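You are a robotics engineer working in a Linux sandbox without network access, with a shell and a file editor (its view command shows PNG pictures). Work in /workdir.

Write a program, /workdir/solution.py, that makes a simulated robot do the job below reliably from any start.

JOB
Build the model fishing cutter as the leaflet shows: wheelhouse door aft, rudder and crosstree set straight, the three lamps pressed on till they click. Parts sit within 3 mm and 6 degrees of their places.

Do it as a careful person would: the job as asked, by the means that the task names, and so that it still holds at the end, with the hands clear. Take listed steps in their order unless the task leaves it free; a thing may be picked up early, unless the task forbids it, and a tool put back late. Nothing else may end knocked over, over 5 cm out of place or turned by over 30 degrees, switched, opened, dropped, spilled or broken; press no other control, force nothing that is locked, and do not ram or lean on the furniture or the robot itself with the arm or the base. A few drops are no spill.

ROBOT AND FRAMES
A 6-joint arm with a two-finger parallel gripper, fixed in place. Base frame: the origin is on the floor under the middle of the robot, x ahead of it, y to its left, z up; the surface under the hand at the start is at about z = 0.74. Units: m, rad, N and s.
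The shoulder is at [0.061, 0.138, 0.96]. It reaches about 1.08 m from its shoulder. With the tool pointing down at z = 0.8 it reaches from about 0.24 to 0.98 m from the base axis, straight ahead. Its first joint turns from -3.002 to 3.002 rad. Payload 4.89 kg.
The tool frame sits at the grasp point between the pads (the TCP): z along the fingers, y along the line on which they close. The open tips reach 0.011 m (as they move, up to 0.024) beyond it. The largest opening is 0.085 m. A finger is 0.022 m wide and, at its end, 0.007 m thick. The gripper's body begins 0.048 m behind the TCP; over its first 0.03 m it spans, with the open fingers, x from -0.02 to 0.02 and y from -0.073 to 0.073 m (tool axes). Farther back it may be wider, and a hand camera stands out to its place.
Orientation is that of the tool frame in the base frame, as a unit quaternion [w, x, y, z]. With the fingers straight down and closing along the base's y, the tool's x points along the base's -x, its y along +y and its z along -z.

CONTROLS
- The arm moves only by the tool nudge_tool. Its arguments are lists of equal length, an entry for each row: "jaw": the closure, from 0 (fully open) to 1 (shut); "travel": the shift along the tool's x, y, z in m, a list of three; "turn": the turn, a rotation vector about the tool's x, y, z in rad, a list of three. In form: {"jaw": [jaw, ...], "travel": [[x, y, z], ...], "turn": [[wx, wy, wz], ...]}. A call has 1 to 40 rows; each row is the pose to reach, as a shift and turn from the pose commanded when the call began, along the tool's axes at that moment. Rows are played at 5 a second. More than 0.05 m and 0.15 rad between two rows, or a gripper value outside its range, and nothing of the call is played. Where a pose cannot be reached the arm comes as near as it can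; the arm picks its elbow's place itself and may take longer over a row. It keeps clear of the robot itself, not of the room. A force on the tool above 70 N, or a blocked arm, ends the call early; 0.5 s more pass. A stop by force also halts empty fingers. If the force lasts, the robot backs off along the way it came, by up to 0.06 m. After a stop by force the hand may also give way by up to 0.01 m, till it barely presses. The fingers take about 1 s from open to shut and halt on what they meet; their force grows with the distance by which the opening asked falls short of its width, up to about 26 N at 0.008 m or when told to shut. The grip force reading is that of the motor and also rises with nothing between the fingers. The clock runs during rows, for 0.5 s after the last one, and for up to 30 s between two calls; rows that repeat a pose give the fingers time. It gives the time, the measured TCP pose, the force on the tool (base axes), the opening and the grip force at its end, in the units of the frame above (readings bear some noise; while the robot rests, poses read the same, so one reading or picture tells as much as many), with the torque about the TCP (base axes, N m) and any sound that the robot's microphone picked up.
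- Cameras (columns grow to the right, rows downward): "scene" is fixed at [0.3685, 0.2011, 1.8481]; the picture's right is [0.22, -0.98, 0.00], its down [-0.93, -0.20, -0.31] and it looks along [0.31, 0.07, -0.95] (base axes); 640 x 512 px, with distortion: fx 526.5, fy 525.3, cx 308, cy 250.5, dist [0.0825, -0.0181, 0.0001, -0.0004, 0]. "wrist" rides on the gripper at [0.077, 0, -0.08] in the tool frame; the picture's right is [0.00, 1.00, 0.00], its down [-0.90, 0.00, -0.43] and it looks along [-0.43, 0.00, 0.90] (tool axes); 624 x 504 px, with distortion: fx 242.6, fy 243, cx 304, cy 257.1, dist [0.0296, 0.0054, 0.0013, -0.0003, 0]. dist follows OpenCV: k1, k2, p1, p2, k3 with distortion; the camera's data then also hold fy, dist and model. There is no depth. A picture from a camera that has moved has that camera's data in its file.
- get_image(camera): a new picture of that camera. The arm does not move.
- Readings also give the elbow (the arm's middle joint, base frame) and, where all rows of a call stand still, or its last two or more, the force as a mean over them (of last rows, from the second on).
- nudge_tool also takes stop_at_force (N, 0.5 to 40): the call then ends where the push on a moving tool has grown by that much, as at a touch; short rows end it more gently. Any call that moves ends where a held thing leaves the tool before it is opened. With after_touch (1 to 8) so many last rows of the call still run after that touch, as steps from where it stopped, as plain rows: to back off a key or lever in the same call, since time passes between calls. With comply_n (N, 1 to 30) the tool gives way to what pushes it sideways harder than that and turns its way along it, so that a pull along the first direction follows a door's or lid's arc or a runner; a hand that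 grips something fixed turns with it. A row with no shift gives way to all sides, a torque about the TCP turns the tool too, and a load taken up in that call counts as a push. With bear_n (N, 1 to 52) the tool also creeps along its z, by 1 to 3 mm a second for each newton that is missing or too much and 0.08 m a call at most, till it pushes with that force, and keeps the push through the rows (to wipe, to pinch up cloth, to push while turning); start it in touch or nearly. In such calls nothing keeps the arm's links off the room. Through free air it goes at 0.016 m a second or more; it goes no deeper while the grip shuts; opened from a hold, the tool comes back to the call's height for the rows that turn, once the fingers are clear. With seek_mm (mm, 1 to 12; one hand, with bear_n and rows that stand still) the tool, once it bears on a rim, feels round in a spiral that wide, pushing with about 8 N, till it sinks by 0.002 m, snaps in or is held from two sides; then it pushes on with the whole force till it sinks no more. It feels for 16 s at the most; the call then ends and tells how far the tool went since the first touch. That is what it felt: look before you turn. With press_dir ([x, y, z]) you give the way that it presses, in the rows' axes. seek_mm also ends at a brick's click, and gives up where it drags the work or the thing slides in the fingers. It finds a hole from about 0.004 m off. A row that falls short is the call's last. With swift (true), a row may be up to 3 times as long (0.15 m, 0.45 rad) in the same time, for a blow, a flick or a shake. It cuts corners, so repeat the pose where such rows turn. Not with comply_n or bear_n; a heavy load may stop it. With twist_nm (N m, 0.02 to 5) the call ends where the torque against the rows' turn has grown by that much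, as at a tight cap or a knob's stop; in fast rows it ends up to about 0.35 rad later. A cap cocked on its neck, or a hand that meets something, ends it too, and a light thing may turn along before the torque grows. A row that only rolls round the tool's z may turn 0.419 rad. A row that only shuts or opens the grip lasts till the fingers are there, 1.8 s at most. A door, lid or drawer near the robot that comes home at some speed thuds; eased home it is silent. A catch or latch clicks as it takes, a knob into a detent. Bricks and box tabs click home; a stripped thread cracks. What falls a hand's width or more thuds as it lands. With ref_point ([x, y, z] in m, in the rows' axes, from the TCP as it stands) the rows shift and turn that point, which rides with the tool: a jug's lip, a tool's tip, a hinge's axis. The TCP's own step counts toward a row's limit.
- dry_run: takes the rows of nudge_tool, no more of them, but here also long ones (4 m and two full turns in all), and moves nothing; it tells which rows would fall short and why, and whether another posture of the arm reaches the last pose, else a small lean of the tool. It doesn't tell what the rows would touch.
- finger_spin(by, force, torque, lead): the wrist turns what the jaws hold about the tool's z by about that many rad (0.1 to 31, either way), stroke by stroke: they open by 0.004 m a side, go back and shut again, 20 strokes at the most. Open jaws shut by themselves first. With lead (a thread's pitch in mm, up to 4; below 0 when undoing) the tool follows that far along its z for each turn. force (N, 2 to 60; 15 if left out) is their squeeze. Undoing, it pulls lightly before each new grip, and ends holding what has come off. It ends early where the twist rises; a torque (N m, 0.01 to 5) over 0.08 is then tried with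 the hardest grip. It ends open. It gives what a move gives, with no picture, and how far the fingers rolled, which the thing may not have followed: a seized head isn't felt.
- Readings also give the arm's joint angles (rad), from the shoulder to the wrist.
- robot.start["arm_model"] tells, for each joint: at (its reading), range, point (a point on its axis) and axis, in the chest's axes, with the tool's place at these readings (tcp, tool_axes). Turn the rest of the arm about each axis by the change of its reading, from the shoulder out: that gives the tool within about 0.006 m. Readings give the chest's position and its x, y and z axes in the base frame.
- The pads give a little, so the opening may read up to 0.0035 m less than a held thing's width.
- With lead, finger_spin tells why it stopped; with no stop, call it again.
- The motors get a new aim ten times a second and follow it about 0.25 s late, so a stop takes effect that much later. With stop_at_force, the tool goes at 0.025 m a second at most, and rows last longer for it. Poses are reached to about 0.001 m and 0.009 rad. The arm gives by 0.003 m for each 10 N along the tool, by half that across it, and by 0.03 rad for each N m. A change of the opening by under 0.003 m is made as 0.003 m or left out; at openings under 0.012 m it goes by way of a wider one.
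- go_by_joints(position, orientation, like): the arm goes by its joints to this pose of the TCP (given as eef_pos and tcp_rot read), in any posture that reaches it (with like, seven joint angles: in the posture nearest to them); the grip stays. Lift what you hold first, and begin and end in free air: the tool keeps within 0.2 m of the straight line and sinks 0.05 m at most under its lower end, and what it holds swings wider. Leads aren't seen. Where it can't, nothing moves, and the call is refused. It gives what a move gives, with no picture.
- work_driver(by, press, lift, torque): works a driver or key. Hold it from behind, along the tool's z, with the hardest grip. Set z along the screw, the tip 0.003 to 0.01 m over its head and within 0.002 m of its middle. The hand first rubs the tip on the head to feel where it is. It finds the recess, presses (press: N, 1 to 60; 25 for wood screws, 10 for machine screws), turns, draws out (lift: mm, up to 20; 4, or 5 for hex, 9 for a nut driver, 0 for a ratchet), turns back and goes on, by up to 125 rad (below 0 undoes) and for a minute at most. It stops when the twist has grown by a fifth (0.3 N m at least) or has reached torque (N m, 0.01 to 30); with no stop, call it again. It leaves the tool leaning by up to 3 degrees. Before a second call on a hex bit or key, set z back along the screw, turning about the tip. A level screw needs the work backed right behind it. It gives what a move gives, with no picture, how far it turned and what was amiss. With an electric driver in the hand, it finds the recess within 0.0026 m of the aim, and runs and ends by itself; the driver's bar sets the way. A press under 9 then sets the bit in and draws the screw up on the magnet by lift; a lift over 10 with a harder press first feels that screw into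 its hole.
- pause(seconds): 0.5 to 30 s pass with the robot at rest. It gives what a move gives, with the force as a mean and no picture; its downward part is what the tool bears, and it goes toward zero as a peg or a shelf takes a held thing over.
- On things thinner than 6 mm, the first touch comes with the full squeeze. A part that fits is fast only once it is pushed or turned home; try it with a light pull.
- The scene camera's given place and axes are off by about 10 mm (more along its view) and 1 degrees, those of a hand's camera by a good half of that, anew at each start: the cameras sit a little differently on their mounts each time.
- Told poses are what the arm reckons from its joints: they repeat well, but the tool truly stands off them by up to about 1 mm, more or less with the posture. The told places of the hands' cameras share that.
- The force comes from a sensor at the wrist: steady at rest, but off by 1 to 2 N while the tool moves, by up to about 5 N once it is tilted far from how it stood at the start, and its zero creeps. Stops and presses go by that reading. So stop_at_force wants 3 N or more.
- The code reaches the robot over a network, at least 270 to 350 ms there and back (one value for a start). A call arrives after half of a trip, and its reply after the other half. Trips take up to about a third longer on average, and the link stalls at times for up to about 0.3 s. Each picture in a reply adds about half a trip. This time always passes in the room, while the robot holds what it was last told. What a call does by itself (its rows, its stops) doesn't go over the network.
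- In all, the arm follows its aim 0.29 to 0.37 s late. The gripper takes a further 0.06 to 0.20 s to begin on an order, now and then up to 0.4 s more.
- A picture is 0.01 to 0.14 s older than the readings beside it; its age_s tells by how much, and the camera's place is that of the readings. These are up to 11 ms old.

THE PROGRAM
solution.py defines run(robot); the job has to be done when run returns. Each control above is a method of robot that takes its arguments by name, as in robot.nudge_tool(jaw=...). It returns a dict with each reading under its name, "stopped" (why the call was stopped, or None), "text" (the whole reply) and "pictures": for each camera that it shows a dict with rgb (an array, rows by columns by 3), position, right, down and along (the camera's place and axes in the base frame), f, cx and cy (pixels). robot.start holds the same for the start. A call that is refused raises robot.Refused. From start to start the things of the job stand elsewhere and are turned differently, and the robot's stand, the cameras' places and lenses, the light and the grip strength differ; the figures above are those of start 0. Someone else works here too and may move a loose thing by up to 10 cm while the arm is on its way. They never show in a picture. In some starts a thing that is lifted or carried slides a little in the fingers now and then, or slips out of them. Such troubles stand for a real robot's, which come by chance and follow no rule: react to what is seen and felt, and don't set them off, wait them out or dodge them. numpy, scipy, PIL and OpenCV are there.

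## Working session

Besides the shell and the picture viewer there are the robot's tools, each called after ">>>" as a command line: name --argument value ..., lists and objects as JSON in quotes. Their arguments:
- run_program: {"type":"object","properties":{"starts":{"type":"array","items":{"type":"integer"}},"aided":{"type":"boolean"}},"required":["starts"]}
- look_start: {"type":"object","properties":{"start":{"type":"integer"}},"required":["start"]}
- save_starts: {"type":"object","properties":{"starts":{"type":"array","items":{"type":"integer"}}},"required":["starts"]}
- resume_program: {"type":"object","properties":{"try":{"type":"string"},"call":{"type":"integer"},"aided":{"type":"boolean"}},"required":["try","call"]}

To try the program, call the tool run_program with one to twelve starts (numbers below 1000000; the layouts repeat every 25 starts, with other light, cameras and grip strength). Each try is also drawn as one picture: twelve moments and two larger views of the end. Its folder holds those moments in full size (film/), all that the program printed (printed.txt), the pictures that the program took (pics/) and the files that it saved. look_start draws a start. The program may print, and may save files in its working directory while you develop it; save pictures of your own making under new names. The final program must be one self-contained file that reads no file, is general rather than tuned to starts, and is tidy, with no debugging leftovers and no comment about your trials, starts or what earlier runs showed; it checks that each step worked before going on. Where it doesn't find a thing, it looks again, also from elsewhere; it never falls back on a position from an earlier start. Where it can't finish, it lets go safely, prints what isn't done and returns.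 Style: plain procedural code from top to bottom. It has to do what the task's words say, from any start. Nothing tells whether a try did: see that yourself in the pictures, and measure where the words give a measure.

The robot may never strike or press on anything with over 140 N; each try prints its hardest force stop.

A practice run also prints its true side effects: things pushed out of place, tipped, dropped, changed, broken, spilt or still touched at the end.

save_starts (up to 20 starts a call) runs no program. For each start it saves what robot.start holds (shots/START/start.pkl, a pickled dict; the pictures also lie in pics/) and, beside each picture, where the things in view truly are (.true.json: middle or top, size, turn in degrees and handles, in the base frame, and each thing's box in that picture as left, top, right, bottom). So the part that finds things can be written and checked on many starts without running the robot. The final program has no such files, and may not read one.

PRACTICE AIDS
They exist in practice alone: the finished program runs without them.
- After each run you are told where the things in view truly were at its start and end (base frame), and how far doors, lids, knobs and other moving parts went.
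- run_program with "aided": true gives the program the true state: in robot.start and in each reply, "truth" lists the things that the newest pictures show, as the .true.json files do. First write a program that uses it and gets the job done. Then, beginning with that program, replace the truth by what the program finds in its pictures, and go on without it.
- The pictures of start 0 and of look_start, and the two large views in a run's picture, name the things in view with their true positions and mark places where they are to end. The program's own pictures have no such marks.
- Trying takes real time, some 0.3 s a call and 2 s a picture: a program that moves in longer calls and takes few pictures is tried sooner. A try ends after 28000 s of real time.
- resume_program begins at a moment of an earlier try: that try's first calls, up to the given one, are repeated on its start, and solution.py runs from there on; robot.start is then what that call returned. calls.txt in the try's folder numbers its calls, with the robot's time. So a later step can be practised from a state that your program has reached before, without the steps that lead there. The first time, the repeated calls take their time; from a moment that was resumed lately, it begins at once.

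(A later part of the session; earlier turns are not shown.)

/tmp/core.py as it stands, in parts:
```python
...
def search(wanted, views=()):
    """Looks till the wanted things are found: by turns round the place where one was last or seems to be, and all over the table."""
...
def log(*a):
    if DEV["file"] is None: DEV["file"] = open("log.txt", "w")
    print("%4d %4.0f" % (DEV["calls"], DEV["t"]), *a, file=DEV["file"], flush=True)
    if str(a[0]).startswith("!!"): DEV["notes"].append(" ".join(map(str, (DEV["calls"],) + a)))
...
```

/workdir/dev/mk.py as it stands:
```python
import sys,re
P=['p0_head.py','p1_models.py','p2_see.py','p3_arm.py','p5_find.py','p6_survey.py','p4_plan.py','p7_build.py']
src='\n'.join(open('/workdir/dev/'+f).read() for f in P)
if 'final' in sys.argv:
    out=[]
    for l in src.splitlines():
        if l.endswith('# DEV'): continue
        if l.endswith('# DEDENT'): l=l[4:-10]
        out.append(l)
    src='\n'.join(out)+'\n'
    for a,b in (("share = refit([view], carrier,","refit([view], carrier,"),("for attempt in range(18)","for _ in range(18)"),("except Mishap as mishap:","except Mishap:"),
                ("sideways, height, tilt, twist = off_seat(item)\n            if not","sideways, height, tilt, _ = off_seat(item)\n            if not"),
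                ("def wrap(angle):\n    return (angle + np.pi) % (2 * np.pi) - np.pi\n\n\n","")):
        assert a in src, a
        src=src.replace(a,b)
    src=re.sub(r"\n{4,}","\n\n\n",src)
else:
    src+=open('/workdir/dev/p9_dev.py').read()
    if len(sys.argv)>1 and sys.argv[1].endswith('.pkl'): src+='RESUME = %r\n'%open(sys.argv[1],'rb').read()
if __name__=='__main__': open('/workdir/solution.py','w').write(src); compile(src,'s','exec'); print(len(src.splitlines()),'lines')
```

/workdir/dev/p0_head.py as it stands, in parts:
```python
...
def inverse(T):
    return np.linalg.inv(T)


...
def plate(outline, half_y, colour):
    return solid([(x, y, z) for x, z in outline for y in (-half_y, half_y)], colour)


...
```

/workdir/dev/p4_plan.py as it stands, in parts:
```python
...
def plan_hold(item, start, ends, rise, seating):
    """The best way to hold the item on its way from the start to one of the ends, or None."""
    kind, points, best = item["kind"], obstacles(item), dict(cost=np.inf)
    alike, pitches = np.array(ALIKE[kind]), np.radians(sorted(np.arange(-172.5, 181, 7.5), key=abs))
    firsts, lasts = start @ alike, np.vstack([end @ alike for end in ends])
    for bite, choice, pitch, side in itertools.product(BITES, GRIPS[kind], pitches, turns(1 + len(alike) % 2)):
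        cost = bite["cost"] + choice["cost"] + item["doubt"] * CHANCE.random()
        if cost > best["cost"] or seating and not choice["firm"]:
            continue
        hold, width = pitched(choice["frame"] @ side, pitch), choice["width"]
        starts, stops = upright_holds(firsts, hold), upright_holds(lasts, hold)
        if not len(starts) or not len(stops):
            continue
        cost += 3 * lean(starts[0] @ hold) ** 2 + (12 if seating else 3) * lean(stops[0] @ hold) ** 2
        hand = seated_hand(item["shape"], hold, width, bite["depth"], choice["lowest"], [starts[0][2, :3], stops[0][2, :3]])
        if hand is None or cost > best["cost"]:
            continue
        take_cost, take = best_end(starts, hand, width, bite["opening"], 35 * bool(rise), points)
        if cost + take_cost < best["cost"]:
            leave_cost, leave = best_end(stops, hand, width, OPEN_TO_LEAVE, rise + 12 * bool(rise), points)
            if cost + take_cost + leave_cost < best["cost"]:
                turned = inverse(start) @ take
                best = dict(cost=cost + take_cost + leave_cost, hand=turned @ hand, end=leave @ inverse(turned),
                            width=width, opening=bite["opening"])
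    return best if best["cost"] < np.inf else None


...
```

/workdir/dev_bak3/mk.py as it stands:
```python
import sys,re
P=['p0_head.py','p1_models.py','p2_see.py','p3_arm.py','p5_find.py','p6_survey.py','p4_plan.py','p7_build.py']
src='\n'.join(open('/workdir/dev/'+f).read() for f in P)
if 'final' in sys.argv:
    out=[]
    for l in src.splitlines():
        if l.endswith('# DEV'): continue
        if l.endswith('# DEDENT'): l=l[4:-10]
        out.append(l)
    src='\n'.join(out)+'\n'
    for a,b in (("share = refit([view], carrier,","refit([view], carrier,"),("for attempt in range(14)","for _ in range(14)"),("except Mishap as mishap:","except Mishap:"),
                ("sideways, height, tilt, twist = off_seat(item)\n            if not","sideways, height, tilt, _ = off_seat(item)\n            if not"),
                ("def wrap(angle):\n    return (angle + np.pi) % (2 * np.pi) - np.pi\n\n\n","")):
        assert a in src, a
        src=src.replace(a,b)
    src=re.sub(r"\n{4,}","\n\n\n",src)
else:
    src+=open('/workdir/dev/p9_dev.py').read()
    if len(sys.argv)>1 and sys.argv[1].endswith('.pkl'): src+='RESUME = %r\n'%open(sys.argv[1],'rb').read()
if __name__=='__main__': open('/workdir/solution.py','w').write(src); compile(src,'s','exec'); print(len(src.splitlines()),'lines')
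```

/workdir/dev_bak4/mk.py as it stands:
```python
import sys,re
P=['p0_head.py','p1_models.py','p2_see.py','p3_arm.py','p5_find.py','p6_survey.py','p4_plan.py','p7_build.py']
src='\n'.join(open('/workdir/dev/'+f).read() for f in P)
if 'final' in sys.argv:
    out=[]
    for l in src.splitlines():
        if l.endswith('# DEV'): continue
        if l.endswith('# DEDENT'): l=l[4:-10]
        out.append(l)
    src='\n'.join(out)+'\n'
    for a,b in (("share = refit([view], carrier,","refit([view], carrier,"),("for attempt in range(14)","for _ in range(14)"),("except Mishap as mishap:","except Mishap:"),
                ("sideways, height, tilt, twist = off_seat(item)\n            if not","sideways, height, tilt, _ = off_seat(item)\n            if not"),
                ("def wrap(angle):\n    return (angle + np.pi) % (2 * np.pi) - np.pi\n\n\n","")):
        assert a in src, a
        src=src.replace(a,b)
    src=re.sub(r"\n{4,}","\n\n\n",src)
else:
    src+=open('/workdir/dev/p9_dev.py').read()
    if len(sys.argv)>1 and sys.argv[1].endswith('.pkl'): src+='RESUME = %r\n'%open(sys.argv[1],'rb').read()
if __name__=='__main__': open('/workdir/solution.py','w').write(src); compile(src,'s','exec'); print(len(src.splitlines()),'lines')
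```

```bash
cd /workdir/dev; python mk.py final; cat > tidy.py <<'E'
import ast,re,collections
src=open('/workdir/solution.py').read(); t=ast.parse(src)
loads=collections.Counter(n.id for n in ast.walk(t) if isinstance(n,ast.Name) and isinstance(n.ctx,ast.Load))
for n in t.body:
    names=[n.name] if isinstance(n,(ast.FunctionDef,ast.ClassDef)) else [x.id for x in ast.walk(n) if isinstance(x,ast.Name) and isinstance(x.ctx,ast.Store)] if isinstance(n,ast.Assign) else [(a.asname or a.name) for a in n.names] if isinstance(n,(ast.Import,ast.ImportFrom)) else []
    for k in names:
        if not loads[k]: print('unused',k)
top=[n.name for n in t.body if isinstance(n,ast.FunctionDef)]
print('dups',[k for k,c in collections.Counter(top).items() if c>1])
for f in ast.walk(t):
    if isinstance(f,ast.FunctionDef):
        st={x.id for x in ast.walk(f) if isinstance(x,ast.Name) and isinstance(x.ctx,ast.Store)}|{a.arg for a in f.args.args}
        ld={x.id for x in ast.walk(f) if isinstance(x,ast.Name) and isinstance(x.ctx,ast.Load)}
        if st-ld-{'_'}: print('local',f.name,st-ld-{'_'})
        sh=st&set(top)
        if sh: print('shadows',f.name,sh)
import builtins
defined={x.id for x in ast.walk(t) if isinstance(x,ast.Name) and isinstance(x.ctx,ast.Store)}|{a.arg for x in ast.walk(t) if isinstance(x,ast.arguments) for a in x.args+([x.vararg] if x.vararg else [])+([x.kwarg] if x.kwarg else [])}|{x.name for x in ast.walk(t) if isinstance(x,(ast.FunctionDef,ast.ClassDef,ast.ExceptHandler))}|{(a.asname or a.name) for x in ast.walk(t) if isinstance(x,(ast.Import,ast.ImportFrom)) for a in x.names}
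print('undefined',set(loads)-defined-set(dir(builtins)))
print('maxlen',max(map(len,src.splitlines())),'DEV' in src, re.findall(r'.*(?:print|open)\(.*',src))
print('\n'.join(l.strip() for l in src.splitlines() if '#' in l))
E
python tidy.py; cat p2_see.py | sed -n 44,228p
```

```text
1877 lines
unused run
dups []
shadows plate {'outline'}
shadows riders {'above'}
shadows outline {'sight'}
shadows right_colours {'lamp'}
shadows fit {'free'}
shadows best_views {'free'}
shadows paint {'free'}
shadows likeness {'sight'}
shadows match {'free'}
shadows survey {'leaflet'}
shadows plan_hold {'take'}
undefined set()
maxlen 139 False ['        print(f"Could not draw back: {error}.")', '    print(f"Not done ({reason}): {\', \'.join(not_right(names))}." if not_right(names) else "The cutter is built.")']
# ---------------------------------------------------------------- poses
# ---------------------------------------------------------------- shapes made of convex solids
# ---------------------------------------------------------------- the kit: x forward, y to port, z up from a part's foot
# The leaflet's order: part, what carries it, its place on that, and how far it slides onto its pin or into its socket.
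# ---------------------------------------------------------------- what a camera should see
# ---------------------------------------------------------------- the arm: reach, room and motion
# ---------------------------------------------------------------- finding things by their colours
# ---------------------------------------------------------------- looking over the table
# ---------------------------------------------------------------- how each part may be held
# ---------------------------------------------------------------- making room: sliding the boat, clearing the deck, shoving a part
# The boat is held by the hatch's coaming, by the casing or by the mizzen's socket.
# ---------------------------------------------------------------- taking and fitting one part
# A lamp that has clicked sits fast in its place: a pull on it would lift the boat.
# Its cloth is so thin that the tips have to go right down to the table.
# A mast sways along with what slides on its tip, so there the part is lifted and tried a little aside.
# ---------------------------------------------------------------- the job
# The side lamps pin what is under them. A box hardly shows under another, and it is right if that one is.
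# The mizzen's boom bars the way to the rudder, so all that is below the masts is checked before they go up.
def pixels(view, points):
    p = carry(inverse(where(view["camera"], view)), points)
    depth = np.maximum(p[..., 2], 1.0)
    x, y = np.clip(p[..., 0] / depth, -3, 3), np.clip(p[..., 1] / depth, -3, 3)
    (k1, k2, p1, p2, k3), r = view["dist"], x * x + y * y
    gain = 1 + r * (k1 + r * (k2 + r * k3))
    u = x * gain + 2 * p1 * x * y + p2 * (r + 2 * x * x)
    v = y * gain + p1 * (r + 2 * y * y) + 2 * p2 * x * y
    uv = np.stack([u, v], -1) * np.diag(view["lens"])[:2] + view["lens"][:2, 2]
    return np.where((p[..., 2:] > 10) & (r[..., None] < 4), uv, -1e3)


def rays(view, uv):
    flat = cv2.undistortPoints(np.array(uv, float).reshape(-1, 1, 2), view["lens"], view["dist"]).reshape(-1, 2)
    return unit(np.c_[flat, np.ones(len(flat))] @ where(view["camera"], view)[:3, :3].T)


def eye(view):
    return where(view["camera"], view)[:3, 3]


def at_height(view, uv, z):
    d = rays(view, uv)
    return eye(view) + d * ((z - eye(view)[2]) / np.minimum(d[:, 2], -0.05))[:, None]


def in_picture(view, uv, border=2):
    h, w = view["rgb"].shape[:2]
    return np.all((uv > border) & (uv < (w - 1 - border, h - 1 - border)), axis=-1)


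def colour_at(view, uv):
    flat = np.asarray(uv, np.float32).reshape(-1, 2)
    rows = np.resize(flat, (len(flat) // 1000 + 1, 1000, 2))
    found = cv2.remap(view["rgb"], rows, None, cv2.INTER_LINEAR, borderMode=cv2.BORDER_REPLICATE)
    return found.reshape(-1, 3)[:len(flat)].reshape(np.shape(uv)[:-1] + (3,))


def cast(view, directions, things):
    """Distance, colour and index of the thing (-1 for the table) that each ray from the camera meets."""
    origin = eye(view)
    depth = (state["table"] - 1.5 - origin[2]) / np.minimum(directions[:, 2], -1e-3)
    colour = np.tile(np.array(CLOTH, float), (len(directions), 1))
    owner = np.full(len(directions), -1)
    for k, item in enumerate(things):
        body, T = item["shape"], where(item, view)
        to = carry(T, body["middle"]) - origin
        near = np.flatnonzero((directions @ to) ** 2 > to @ to - body["radius"] ** 2)
        if not len(near):
            continue
        o, d = (origin - T[:3, 3]) @ T[:3, :3], directions[near] @ T[:3, :3]
        to = body["middles"] - o
        ray, part = np.nonzero((d @ to.T) ** 2 > np.sum(to * to, 1) - body["radii"] ** 2)
        normals = body["planes"][:, :, :3]
        slope = (normals[part] @ d[ray, :, None])[:, :, 0] + 1e-12
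        t = -(normals @ o + body["planes"][:, :, 3])[part] / slope
        entries = np.where(slope < 0, t, -np.inf)
        face, enter = entries.argmax(1), entries.max(1)
        hit = np.flatnonzero((enter < np.where(slope > 0, t, np.inf).min(1)) & (enter > 0) & (enter < depth[near[ray]]))
        hit = hit[np.argsort(-enter[hit])]
        upward = normals[part[hit], face[hit]] @ T[2, :3]
        seen = near[ray[hit]]
        depth[seen], owner[seen] = enter[hit], k
        lit = body["colours"][part[hit]]
        colour[seen] = np.maximum(lit - ((25 + 0.33 * lit.mean(1)) * (1 - np.maximum(upward, -0.3)))[:, None], 0)
    return depth, colour, owner


def outline(view, item, things):
    """The item's edges that should show: own coordinates, normal in the picture, step in colour across."""
    T, samples = where(item, view), item["shape"]["edges"]
    points, along = carry(T, samples[:, :3]), samples[:, 3:6] @ T[:3, :3].T
    across = np.cross(along, unit(points - eye(view)))
    points = points + unit(across) * samples[:, 6:]
    index = np.flatnonzero(in_picture(view, pixels(view, points), 4) & (length(across) > 0.15))
    points, along, sight = points[index], along[index], points[index] - eye(view)
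    side = unit(across[index]) * length(sight)[:, None] / view["lens"][0, 0]
    depth, colour, owner = cast(view, unit(np.vstack([sight, sight - side, sight + side])), things + view["fingers"])
    colour[owner < 0] -= SHADOW
    n = len(index)
    step = colour[2 * n:] - colour[n:2 * n]
    good = (depth[:n] > length(sight) - 1.5) & (np.nan_to_num(length(step)) > 18)
    uv = pixels(view, points)
    normal = unit(pixels(view, points + along * 0.1) - uv)[:, ::-1] * (1, -1)
    normal *= np.sign(np.sum(normal * (pixels(view, points + side) - uv), 1))[:, None]
    return dict(points=carry(inverse(T), points[good]), uv=uv[good], normal=normal[good], step=step[good], index=index[good])


def edge_strength(view, uv, normal, step):
    change = colour_at(view, uv + normal) - colour_at(view, uv - normal)
    wanted = np.sum(change * unit(step), -1)
    other_hue = np.std(change - wanted[..., None] * unit(step), -1)
    return (wanted - 0.6 * other_hue) / (0.45 * length(step) + 20)


def snap(view, edges, reach):
    """How far along its normal each edge really lies in the picture, and how clear it is there."""
    offsets = np.arange(-reach - 1, reach + 1.01, 0.5)
    normal = edges["normal"][:, None]
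    strength = edge_strength(view, edges["uv"][:, None] + normal * offsets[:, None], normal, edges["step"][:, None])
    before, here, after = strength[:, :-2], strength[:, 1:-1], strength[:, 2:]
    peaks = np.where((here >= before) & (here > after), np.minimum(here, 1.2), 0) * np.exp(-0.5 * (offsets[1:-1] / reach) ** 2)
    rows, best = np.arange(len(peaks)), peaks.argmax(1)
    a, b, c = before[rows, best], here[rows, best], after[rows, best]
    offset = offsets[best + 1] + np.clip(0.25 * (a - c) / np.minimum(a - 2 * b + c, -1e-6), -0.5, 0.5)
    return offset, np.where((peaks[rows, best] > 0) & (b > 0.12), np.minimum(b, 1.0), 0)


def right_colours(views, lamp):
    """The three lamps have the same edges. This tells whether glass and foot show the colours that this lamp has."""
    core, pairs = list(itertools.product((-2, 0, 2), (-2, 0, 2), (3, 6, 15, 18))), []
    for view in views:
        points = carry(where(lamp, view), core)
        _, wanted, owner = cast(view, unit(points - eye(view)), [lamp] + all_but(known(), lamp) + view["fingers"])
        uv = pixels(view, points)
        pairs.append(np.stack([wanted, colour_at(view, uv)])[:, (owner == 0) & in_picture(view, uv)])
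    red, green, _ = np.moveaxis(np.hstack(pairs), -1, 0)
    wanted, seen = np.digitize((red - green) / (red + green + 1), (-0.22, 0.27))
    return all(np.mean(seen[wanted == hue] == hue) > 0.6 for hue in range(3) if np.sum(wanted == hue) > 8)


def displaced(T, about, step):
    middle = carry(T, about)
    return pose(middle + step[:3], step[3:]) @ shifted(T, -middle)


def fit(views, shown, free, reaches=(5, 3, 2, 1.5)):
    """Moves the free things, each given with six standard deviations in the axes of what it is on, till the edges
    of the shown things lie on those in the views. Returns the share of each shown thing's edges that was found."""
    first, things = [item["pose"] for item, _ in free], all_but(known(), *shown) + shown
    spread = np.array([s for _, s in free], float).ravel()
    used, x = np.flatnonzero(spread), np.zeros(np.count_nonzero(spread))

    def settle(values):
        full = np.zeros(len(spread))
        full[used] = values * spread[used]
        for (item, _), T, step in zip(free, first, full.reshape(-1, 6)):
            item["pose"] = displaced(T, item["shape"]["middle"], step)

    def misses(values):
        settle(values)
        return np.concatenate([np.sum((pixels(v, carry(where(item, v), e["points"])) - e["uv"]) * e["normal"], 1) - offset
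                               for v, item, e, offset, _ in matches])

    for reach in reaches:
        matches = []
        for view, item in itertools.product(views, shown):
            edges = outline(view, item, things)
            matches.append((view, item, edges) + snap(view, edges, reach))
        trust = np.concatenate([m[4] for m in matches])
        miss = misses(x)
        slopes = np.array([(misses(x + 1e-3 * e) - miss) / 1e-3 for e in np.eye(len(x))]).reshape(len(x), -1).T
        step = np.zeros(len(x))
        for scale in (reach / 2, reach / 3, reach / 4, reach / 4):
            weight = trust / (1 + ((miss + slopes @ step) / scale) ** 2) / scale ** 2 / 4
            weighted = slopes.T * weight
            step = -np.linalg.solve(weighted @ slopes + np.eye(len(x)), weighted @ miss + x)
        x = x + step
    found = (np.abs(misses(x)) < 1.0) & (trust > 0)
    owner = np.concatenate([np.full(len(m[3]), i % len(shown)) for i, m in enumerate(matches)])
    return [found[owner == i].sum() / max(np.sum(owner == i), 20) * ("lamp" not in item["kind"] or right_colours(views, item))
            for i, item in enumerate(shown)]


def refit(views, item, spread, tries, reaches=(8, 5, 3, 2, 1.5)):
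    """Fits the item from its present pose and from others round it, and keeps the best."""
    first, best = item["pose"], (-1, None)
    for k in range(tries):
        item["pose"] = displaced(first, item["shape"]["middle"], CHANCE.normal(size=6) * spread * (k > 0))
        share = fit(views, [item], [(item, spread)], reaches)[0]
        best = max(best, (share, item["pose"]), key=lambda b: b[0])
    item["pose"] = best[1]
    return best[0]


def best_views(views, item, count):
    """Those of the views that show the item largest."""
    others, sizes = all_but(known(), item, *riders(item)), []
    for view in views:
        points = carry(where(item, view), CHANCE.permutation(item["shape"]["edges"])[:80, :3])
        distance = length(points - eye(view))
        free = cast(view, unit(points - eye(view)), others + view["fingers"])[0] > distance - 3
        share = np.mean(free & in_picture(view, pixels(view, points)))
        sizes.append(share / distance.mean() * (share > 0.35))
    return [views[i] for i in np.argsort(sizes)[::-1][:count] if sizes[i]]
```

```bash
cd /workdir/dev; python - <<'E'
import glob,re,collections
S=collections.defaultdict(list)
for f in sorted(glob.glob('/workdir/runs/0[123]*/log.txt')):
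    run=f.split('/')[-2]
    if run[:3] in('019','021','023','024','028','030'): continue
    cur=None;lean=None;res=None
    for l in open(f):
        l=l.replace('np.float64','').replace('array','')
        m=re.search(r'== (.*) attempt',l)
        if m: cur=m.group(1);lean=None
        m=re.search(r"'lean', \(\[ *([\d.]+), *([\d.]+)",l)
        if m: lean=float(m.group(1))
        if lean is not None and cur in('roof','crosstree','lifebuoy','hatch'):
            m=re.search(r'hover .*? ([\d.]+) \[(.*?)\]',l)
            if m:
                v=[float(x) for x in m.group(2).split()]; S[cur,lean].append('s' if abs(v[2])>1.5 else '.'); lean=None
            elif 'slipped' in l: S[cur,lean].append('X'); lean=None
for k in sorted(S): print(k,''.join(S[k]))
E
python lv.py 031_start76 322 345 | cut -c1-170 | grep -v -E " (stock|base|inspect) ";  python lv.py 031_start82 322 440 | cut -c1-170 | grep -v -E " (stock|base|inspect|lowered) "
```

```text
('crosstree', 0.0) ...........................
('crosstree', 3.0) .
('crosstree', 8.0) ...
('crosstree', 15.0) .....
('crosstree', 23.0) ..
('crosstree', 38.0) .X
('hatch', 0.0) ........Xs......................
('hatch', 8.0) .
('hatch', 15.0) ....
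('hatch', 23.0) ...
('lifebuoy', 0.0) .................................
('lifebuoy', 8.0) .....
('lifebuoy', 15.0) .
('lifebuoy', 23.0) .
('roof', 0.0) ...................X...
('roof', 8.0) ..........
('roof', 15.0) .XXs
('roof', 23.0) ..
('roof', 30.0) ...
324  confirm crosstree 1.0 [0.49 0.12 -0.01 0. 0. -0.95]
328  play 31 [-98. -165.4 -62.5] [-0.2 -0.1 -0.9] 42.1 stopped in row 17: the held thing left the tool ['heard: thud'] thud
328 !! mishap: the crosstree slipped out
329 == crosstree attempt 1
337  locate crosstree 0.88 [378.46 -686.97 739.84 -0. -0. -97.36]
337  plan hull ((2.24), 14, 'lean', ([15., 15.]), ([378.46, -686.97, 739.84, -0. , -0. , -97.36])) cpu 1548
337  hold 14 [0. -3.72 27.9 -119.27 119.27 15.7]
339  confirm crosstree 1.0 [0.01 0.17 -0. 0. 0. -0.03]
342  go [467. -675. 1025.] height 1102 spare -1.0 [-2, 20]
324  confirm main mast 0.77 [0.04 -0.08 0.19 0.27 -0.11 0.]
328  play 18 [180.4 60.7 28.1] [0.4 0.7 -1.1] 0.0 stopped in row 10: the held thing left the tool ['heard: thud'] thud
328 !! mishap: the main mast slipped out
329 == main mast attempt 1
338  locate main mast 0.99 [596.48 -627.05 745.56 89.97 -26.48 -48.86]
338 !! haul [-6.03 -60.12 0. 0. 0. 22.21] [5.5 0. 104.23 180. 0. 0.]
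346 == main mast attempt 2
346  plan None ((7.55), 11.5, 'lean', ([0., 0.]), ([596.48, -627.05, 745.56, 89.97, -26.48, -48.86])) cpu 1723
346  hold 11.5 [-5.18 19.32 94. 58.11 75.73 -58.11]
349  confirm main mast 0.95 [0.01 0.13 0.17 0.02 -0.07 0.]
357  play 17 {'saf': 4} [0.5 -0.8 11.2] [0.8 0. -0.3] 11.6 stopped in row 10: F
360  confirm main mast 0.88 [1.57 0.45 -0.83 0.01 -0.04 -0.]
360 == main mast attempt 3
360  plan hull ((7.03), 11.5, 'lean', ([60., 30.]), ([694.3 , -276.68, 745.58, 14.28, 108.2 , 100.81])) cpu 1766
360  hold 11.5 [-4.48 16.74 106.47 93.91 122.39 -25.16]
362  confirm main mast 0.91 [0.38 0. -0.72 0. -0. -0.]
369  hover main mast 0.88 [0. 0.1 0.1] [0.24 -1.21 -0.14]
371  play 31 {'saf': 4} [-0.5 -0.4 9.7] [1.2 -0.3 -0.5] 12.0 stopped in row 26: F
374  confirm main mast 0.81 [-0.02 -0.12 -0.18 -0.37 -0.14 -0.04]
374 == main mast attempt 4
374  off seat [0.12 -0.18 0.01 0.] False
374 == flag attempt 0
374  plan mizzen mast ((0.68), 14, 'lean', ([3., 0.]), ([680.63, -428.76, 765.7 , -2.98, -1.22, -135.58])) cpu 1800
374  hold 14 [0. 0. 34.38 -0. -180. -0.]
378  confirm flag 0.8 [0.2 -0.33 0.46 0.35 -0.31 -0.04]
384  carrier mizzen mast 0.75 [-154.51 0.54 82.75 -0.04 -1.12 0.39]
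384  hover flag 0.51 [-0.3 0.5 -0.2] [-0.25 -0.35 0.75]
386  play 31 {'saf': 4} [0.3 -0.2 9.7] [0.9 -0.2 -0.1] 14.0 stopped in row 25: F
389  drawn [0.3 2.3 0.] -2.195870503522655
394  confirm flag 0.73 [-0.98 -0.52 -1.62 0.51 -1.94 -0.36]
394 == flag attempt 1
394  off seat [1.11 -1.62 0.04 0.01] False
394 == crosstree attempt 0
394  plan hull ((1.33), 68, 'lean', ([15., 15.]), ([196.43, -944.36, 740.15, 0. , 0. , -79.47])) cpu 1852
394  hold 68 [-1.79 0. 20.34 -0. 165. 0.]
396  confirm crosstree 1.0 [-0.63 0.15 0.2 0. 0. 0.04]
402  hover crosstree 0.88 [-0.1 0.1 -0.6] [-0.16 -0.78 0.22]
404  play 35 {'saf': 4} [-0.1 -0.7 10.5] [0.3 -0.1 0.1] 68.0 stopped in row 28: F
407  confirm crosstree 0.96 [0.37 -0.07 -0.29 0.01 -0.66 0.27]
407 == crosstree attempt 1
407  off seat [0.38 -0.29 0.01 0.] False
407 == yellow lamp attempt 0
407  plan None ((7.54), 14.6, 'lean', ([0., 0.]), ([218.41, -704.22, 747.2 , 43.69, 79.83, 25.55])) cpu 1889
407  hold 14.6 [-12.92 12.92 17.5 35.18 84.92 -35.18]
409  confirm yellow lamp 0.86 [0.14 0.3 0.34 0.25 -0.25 0.]
417  play 17 {'saf': 4} [0.5 -0.3 10.1] [0.6 -0.5 -0.7] 14.8 stopped in row 8: F
420  confirm yellow lamp 0.79 [-0.64 -0.58 0.39 0.59 -0.59 -0.]
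420 == yellow lamp attempt 1
420  plan None ((4.14), 14.6, 'lean', ([45., 45.]), ([172.43, -725.55, 747.24, 100.78, -42.61, -101.39])) cpu 1926
420  hold 14.6 [-13.37 13.37 27.66 52.38 126.46 -21.7]
422  confirm yellow lamp 0.94 [-0.12 -0.19 -0.72 0.05 -0.05 0.]
429  play 17 {'saf': 4} [0.2 -0.1 10.8] [0.5 0. -0.6] 14.8 stopped in row 10: F
432  confirm yellow lamp 0.91 [-0.11 0.11 0.09 0. 0. -0.16]
432 == yellow lamp attempt 2
432  plan hull ((0.25), 14.6, 'lean', ([0., 0.]), ([160.97, -726.25, 740.24, 0. , 0. , -45.16])) cpu 1956
432  hold 14.6 [-0. -0. 31.87 68.88 166.3 0.]
434  confirm yellow lamp 0.99 [-0.37 0.24 0.08 0. 0. -0.06]
440  hover yellow lamp 0.76 [-0.3 0.2 -0.1] [-0.15 -0.29 -0.]
```

```bash
cd /workdir/dev; python - <<'E'
import re
def rs(f,pairs):
    s=open(f).read()
    for a,b in pairs:
        s,n=re.subn(a,b,s); assert n,(f,a)
    open(f,'w').write(s)
rs('p7_build.py',[(r'\bfree\(item\)','make_room(item)'),(r'\babove\(item, goal','short_of(item, goal'),(r'\bsight\(item, carrier\)','take_aim(item, carrier)')])
rs('p0_head.py',[(r'def plate\(outline,','def plate(profile,'),(r'for x, z in outline for','for x, z in profile for')])
rs('p1_models.py',[(r'def lamp\(colour\)','def lamp_shape(colour)'),(r': lamp\(\(',': lamp_shape(('),(r'\bleaflet\(\)','leaflet_shape()'),(r'\blifebuoy\(\)','lifebuoy_shape()'),
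   (r'\), "yellow lamp": lamp_shape','),\n    "yellow lamp": lamp_shape')])
rs('p4_plan.py',[(r'take_cost, take = ','take_cost, taken = '),(r'inverse\(start\) @ take\b','inverse(start) @ taken'),
   (r'-+ making room: sliding the boat, clearing the deck, shoving a part','-'*64+' making room')])
E
python mk.py final; python tidy.py | head -6; diff final_v2.py ../solution.py | grep -c '^>' ; diff final_v2.py ../solution.py | grep '^>' | cut -c1-150; cp ../solution.py final_v3.py; python -c "
import importlib.util as u; s=u.spec_from_file_location('s','/workdir/solution.py'); m=u.module_from_spec(s); s.loader.exec_module(m); print('loads')"; rm -rf /workdir/__pycache__
```

```text
1878 lines
unused run
dups []
undefined set()
maxlen 139 False ['        print(f"Could not draw back: {error}.")', '    print(f"Not done ({reason}): {\', \'.join(not_right(names))}." if not_right(names) else "The cutter is built.")']
# ---------------------------------------------------------------- poses
# ---------------------------------------------------------------- shapes made of convex solids
22
> def plate(profile, half_y, colour):
>     return solid([(x, y, z) for x, z in profile for y in (-half_y, half_y)], colour)
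> def lamp_shape(colour):
> def lifebuoy_shape():
> def leaflet_shape():
>     "leaflet": leaflet_shape(),
>     "lifebuoy": lifebuoy_shape(),
>     "red lamp": lamp_shape((262, 88, 70)), "green lamp": lamp_shape((65, 210, 108)),
>     "yellow lamp": lamp_shape((292, 264, 118)),
>         take_cost, taken = best_end(starts, hand, width, bite["opening"], 35 * bool(rise), points)
>                 turned = inverse(start) @ taken
> # ---------------------------------------------------------------- making room
> def take_aim(item, carrier):
> def short_of(item, goal):
>     off = short_of(item, goal)
>     return short_of(item, goal)[2]
>             height = short_of(item, goal)[2]
>         if carrier and not take_aim(item, carrier):
>         slide(shifted(state["hand"], UP * max(depth + 10 - short_of(item, goal())[2], 5)), 4)
>         slide(shifted(goal, UP * max(short_of(item, goal)[2], 1)) @ inverse(item["pose"]), 2, stop_at_force=10)
> def make_room(item):
>         make_room(item)
loads
```

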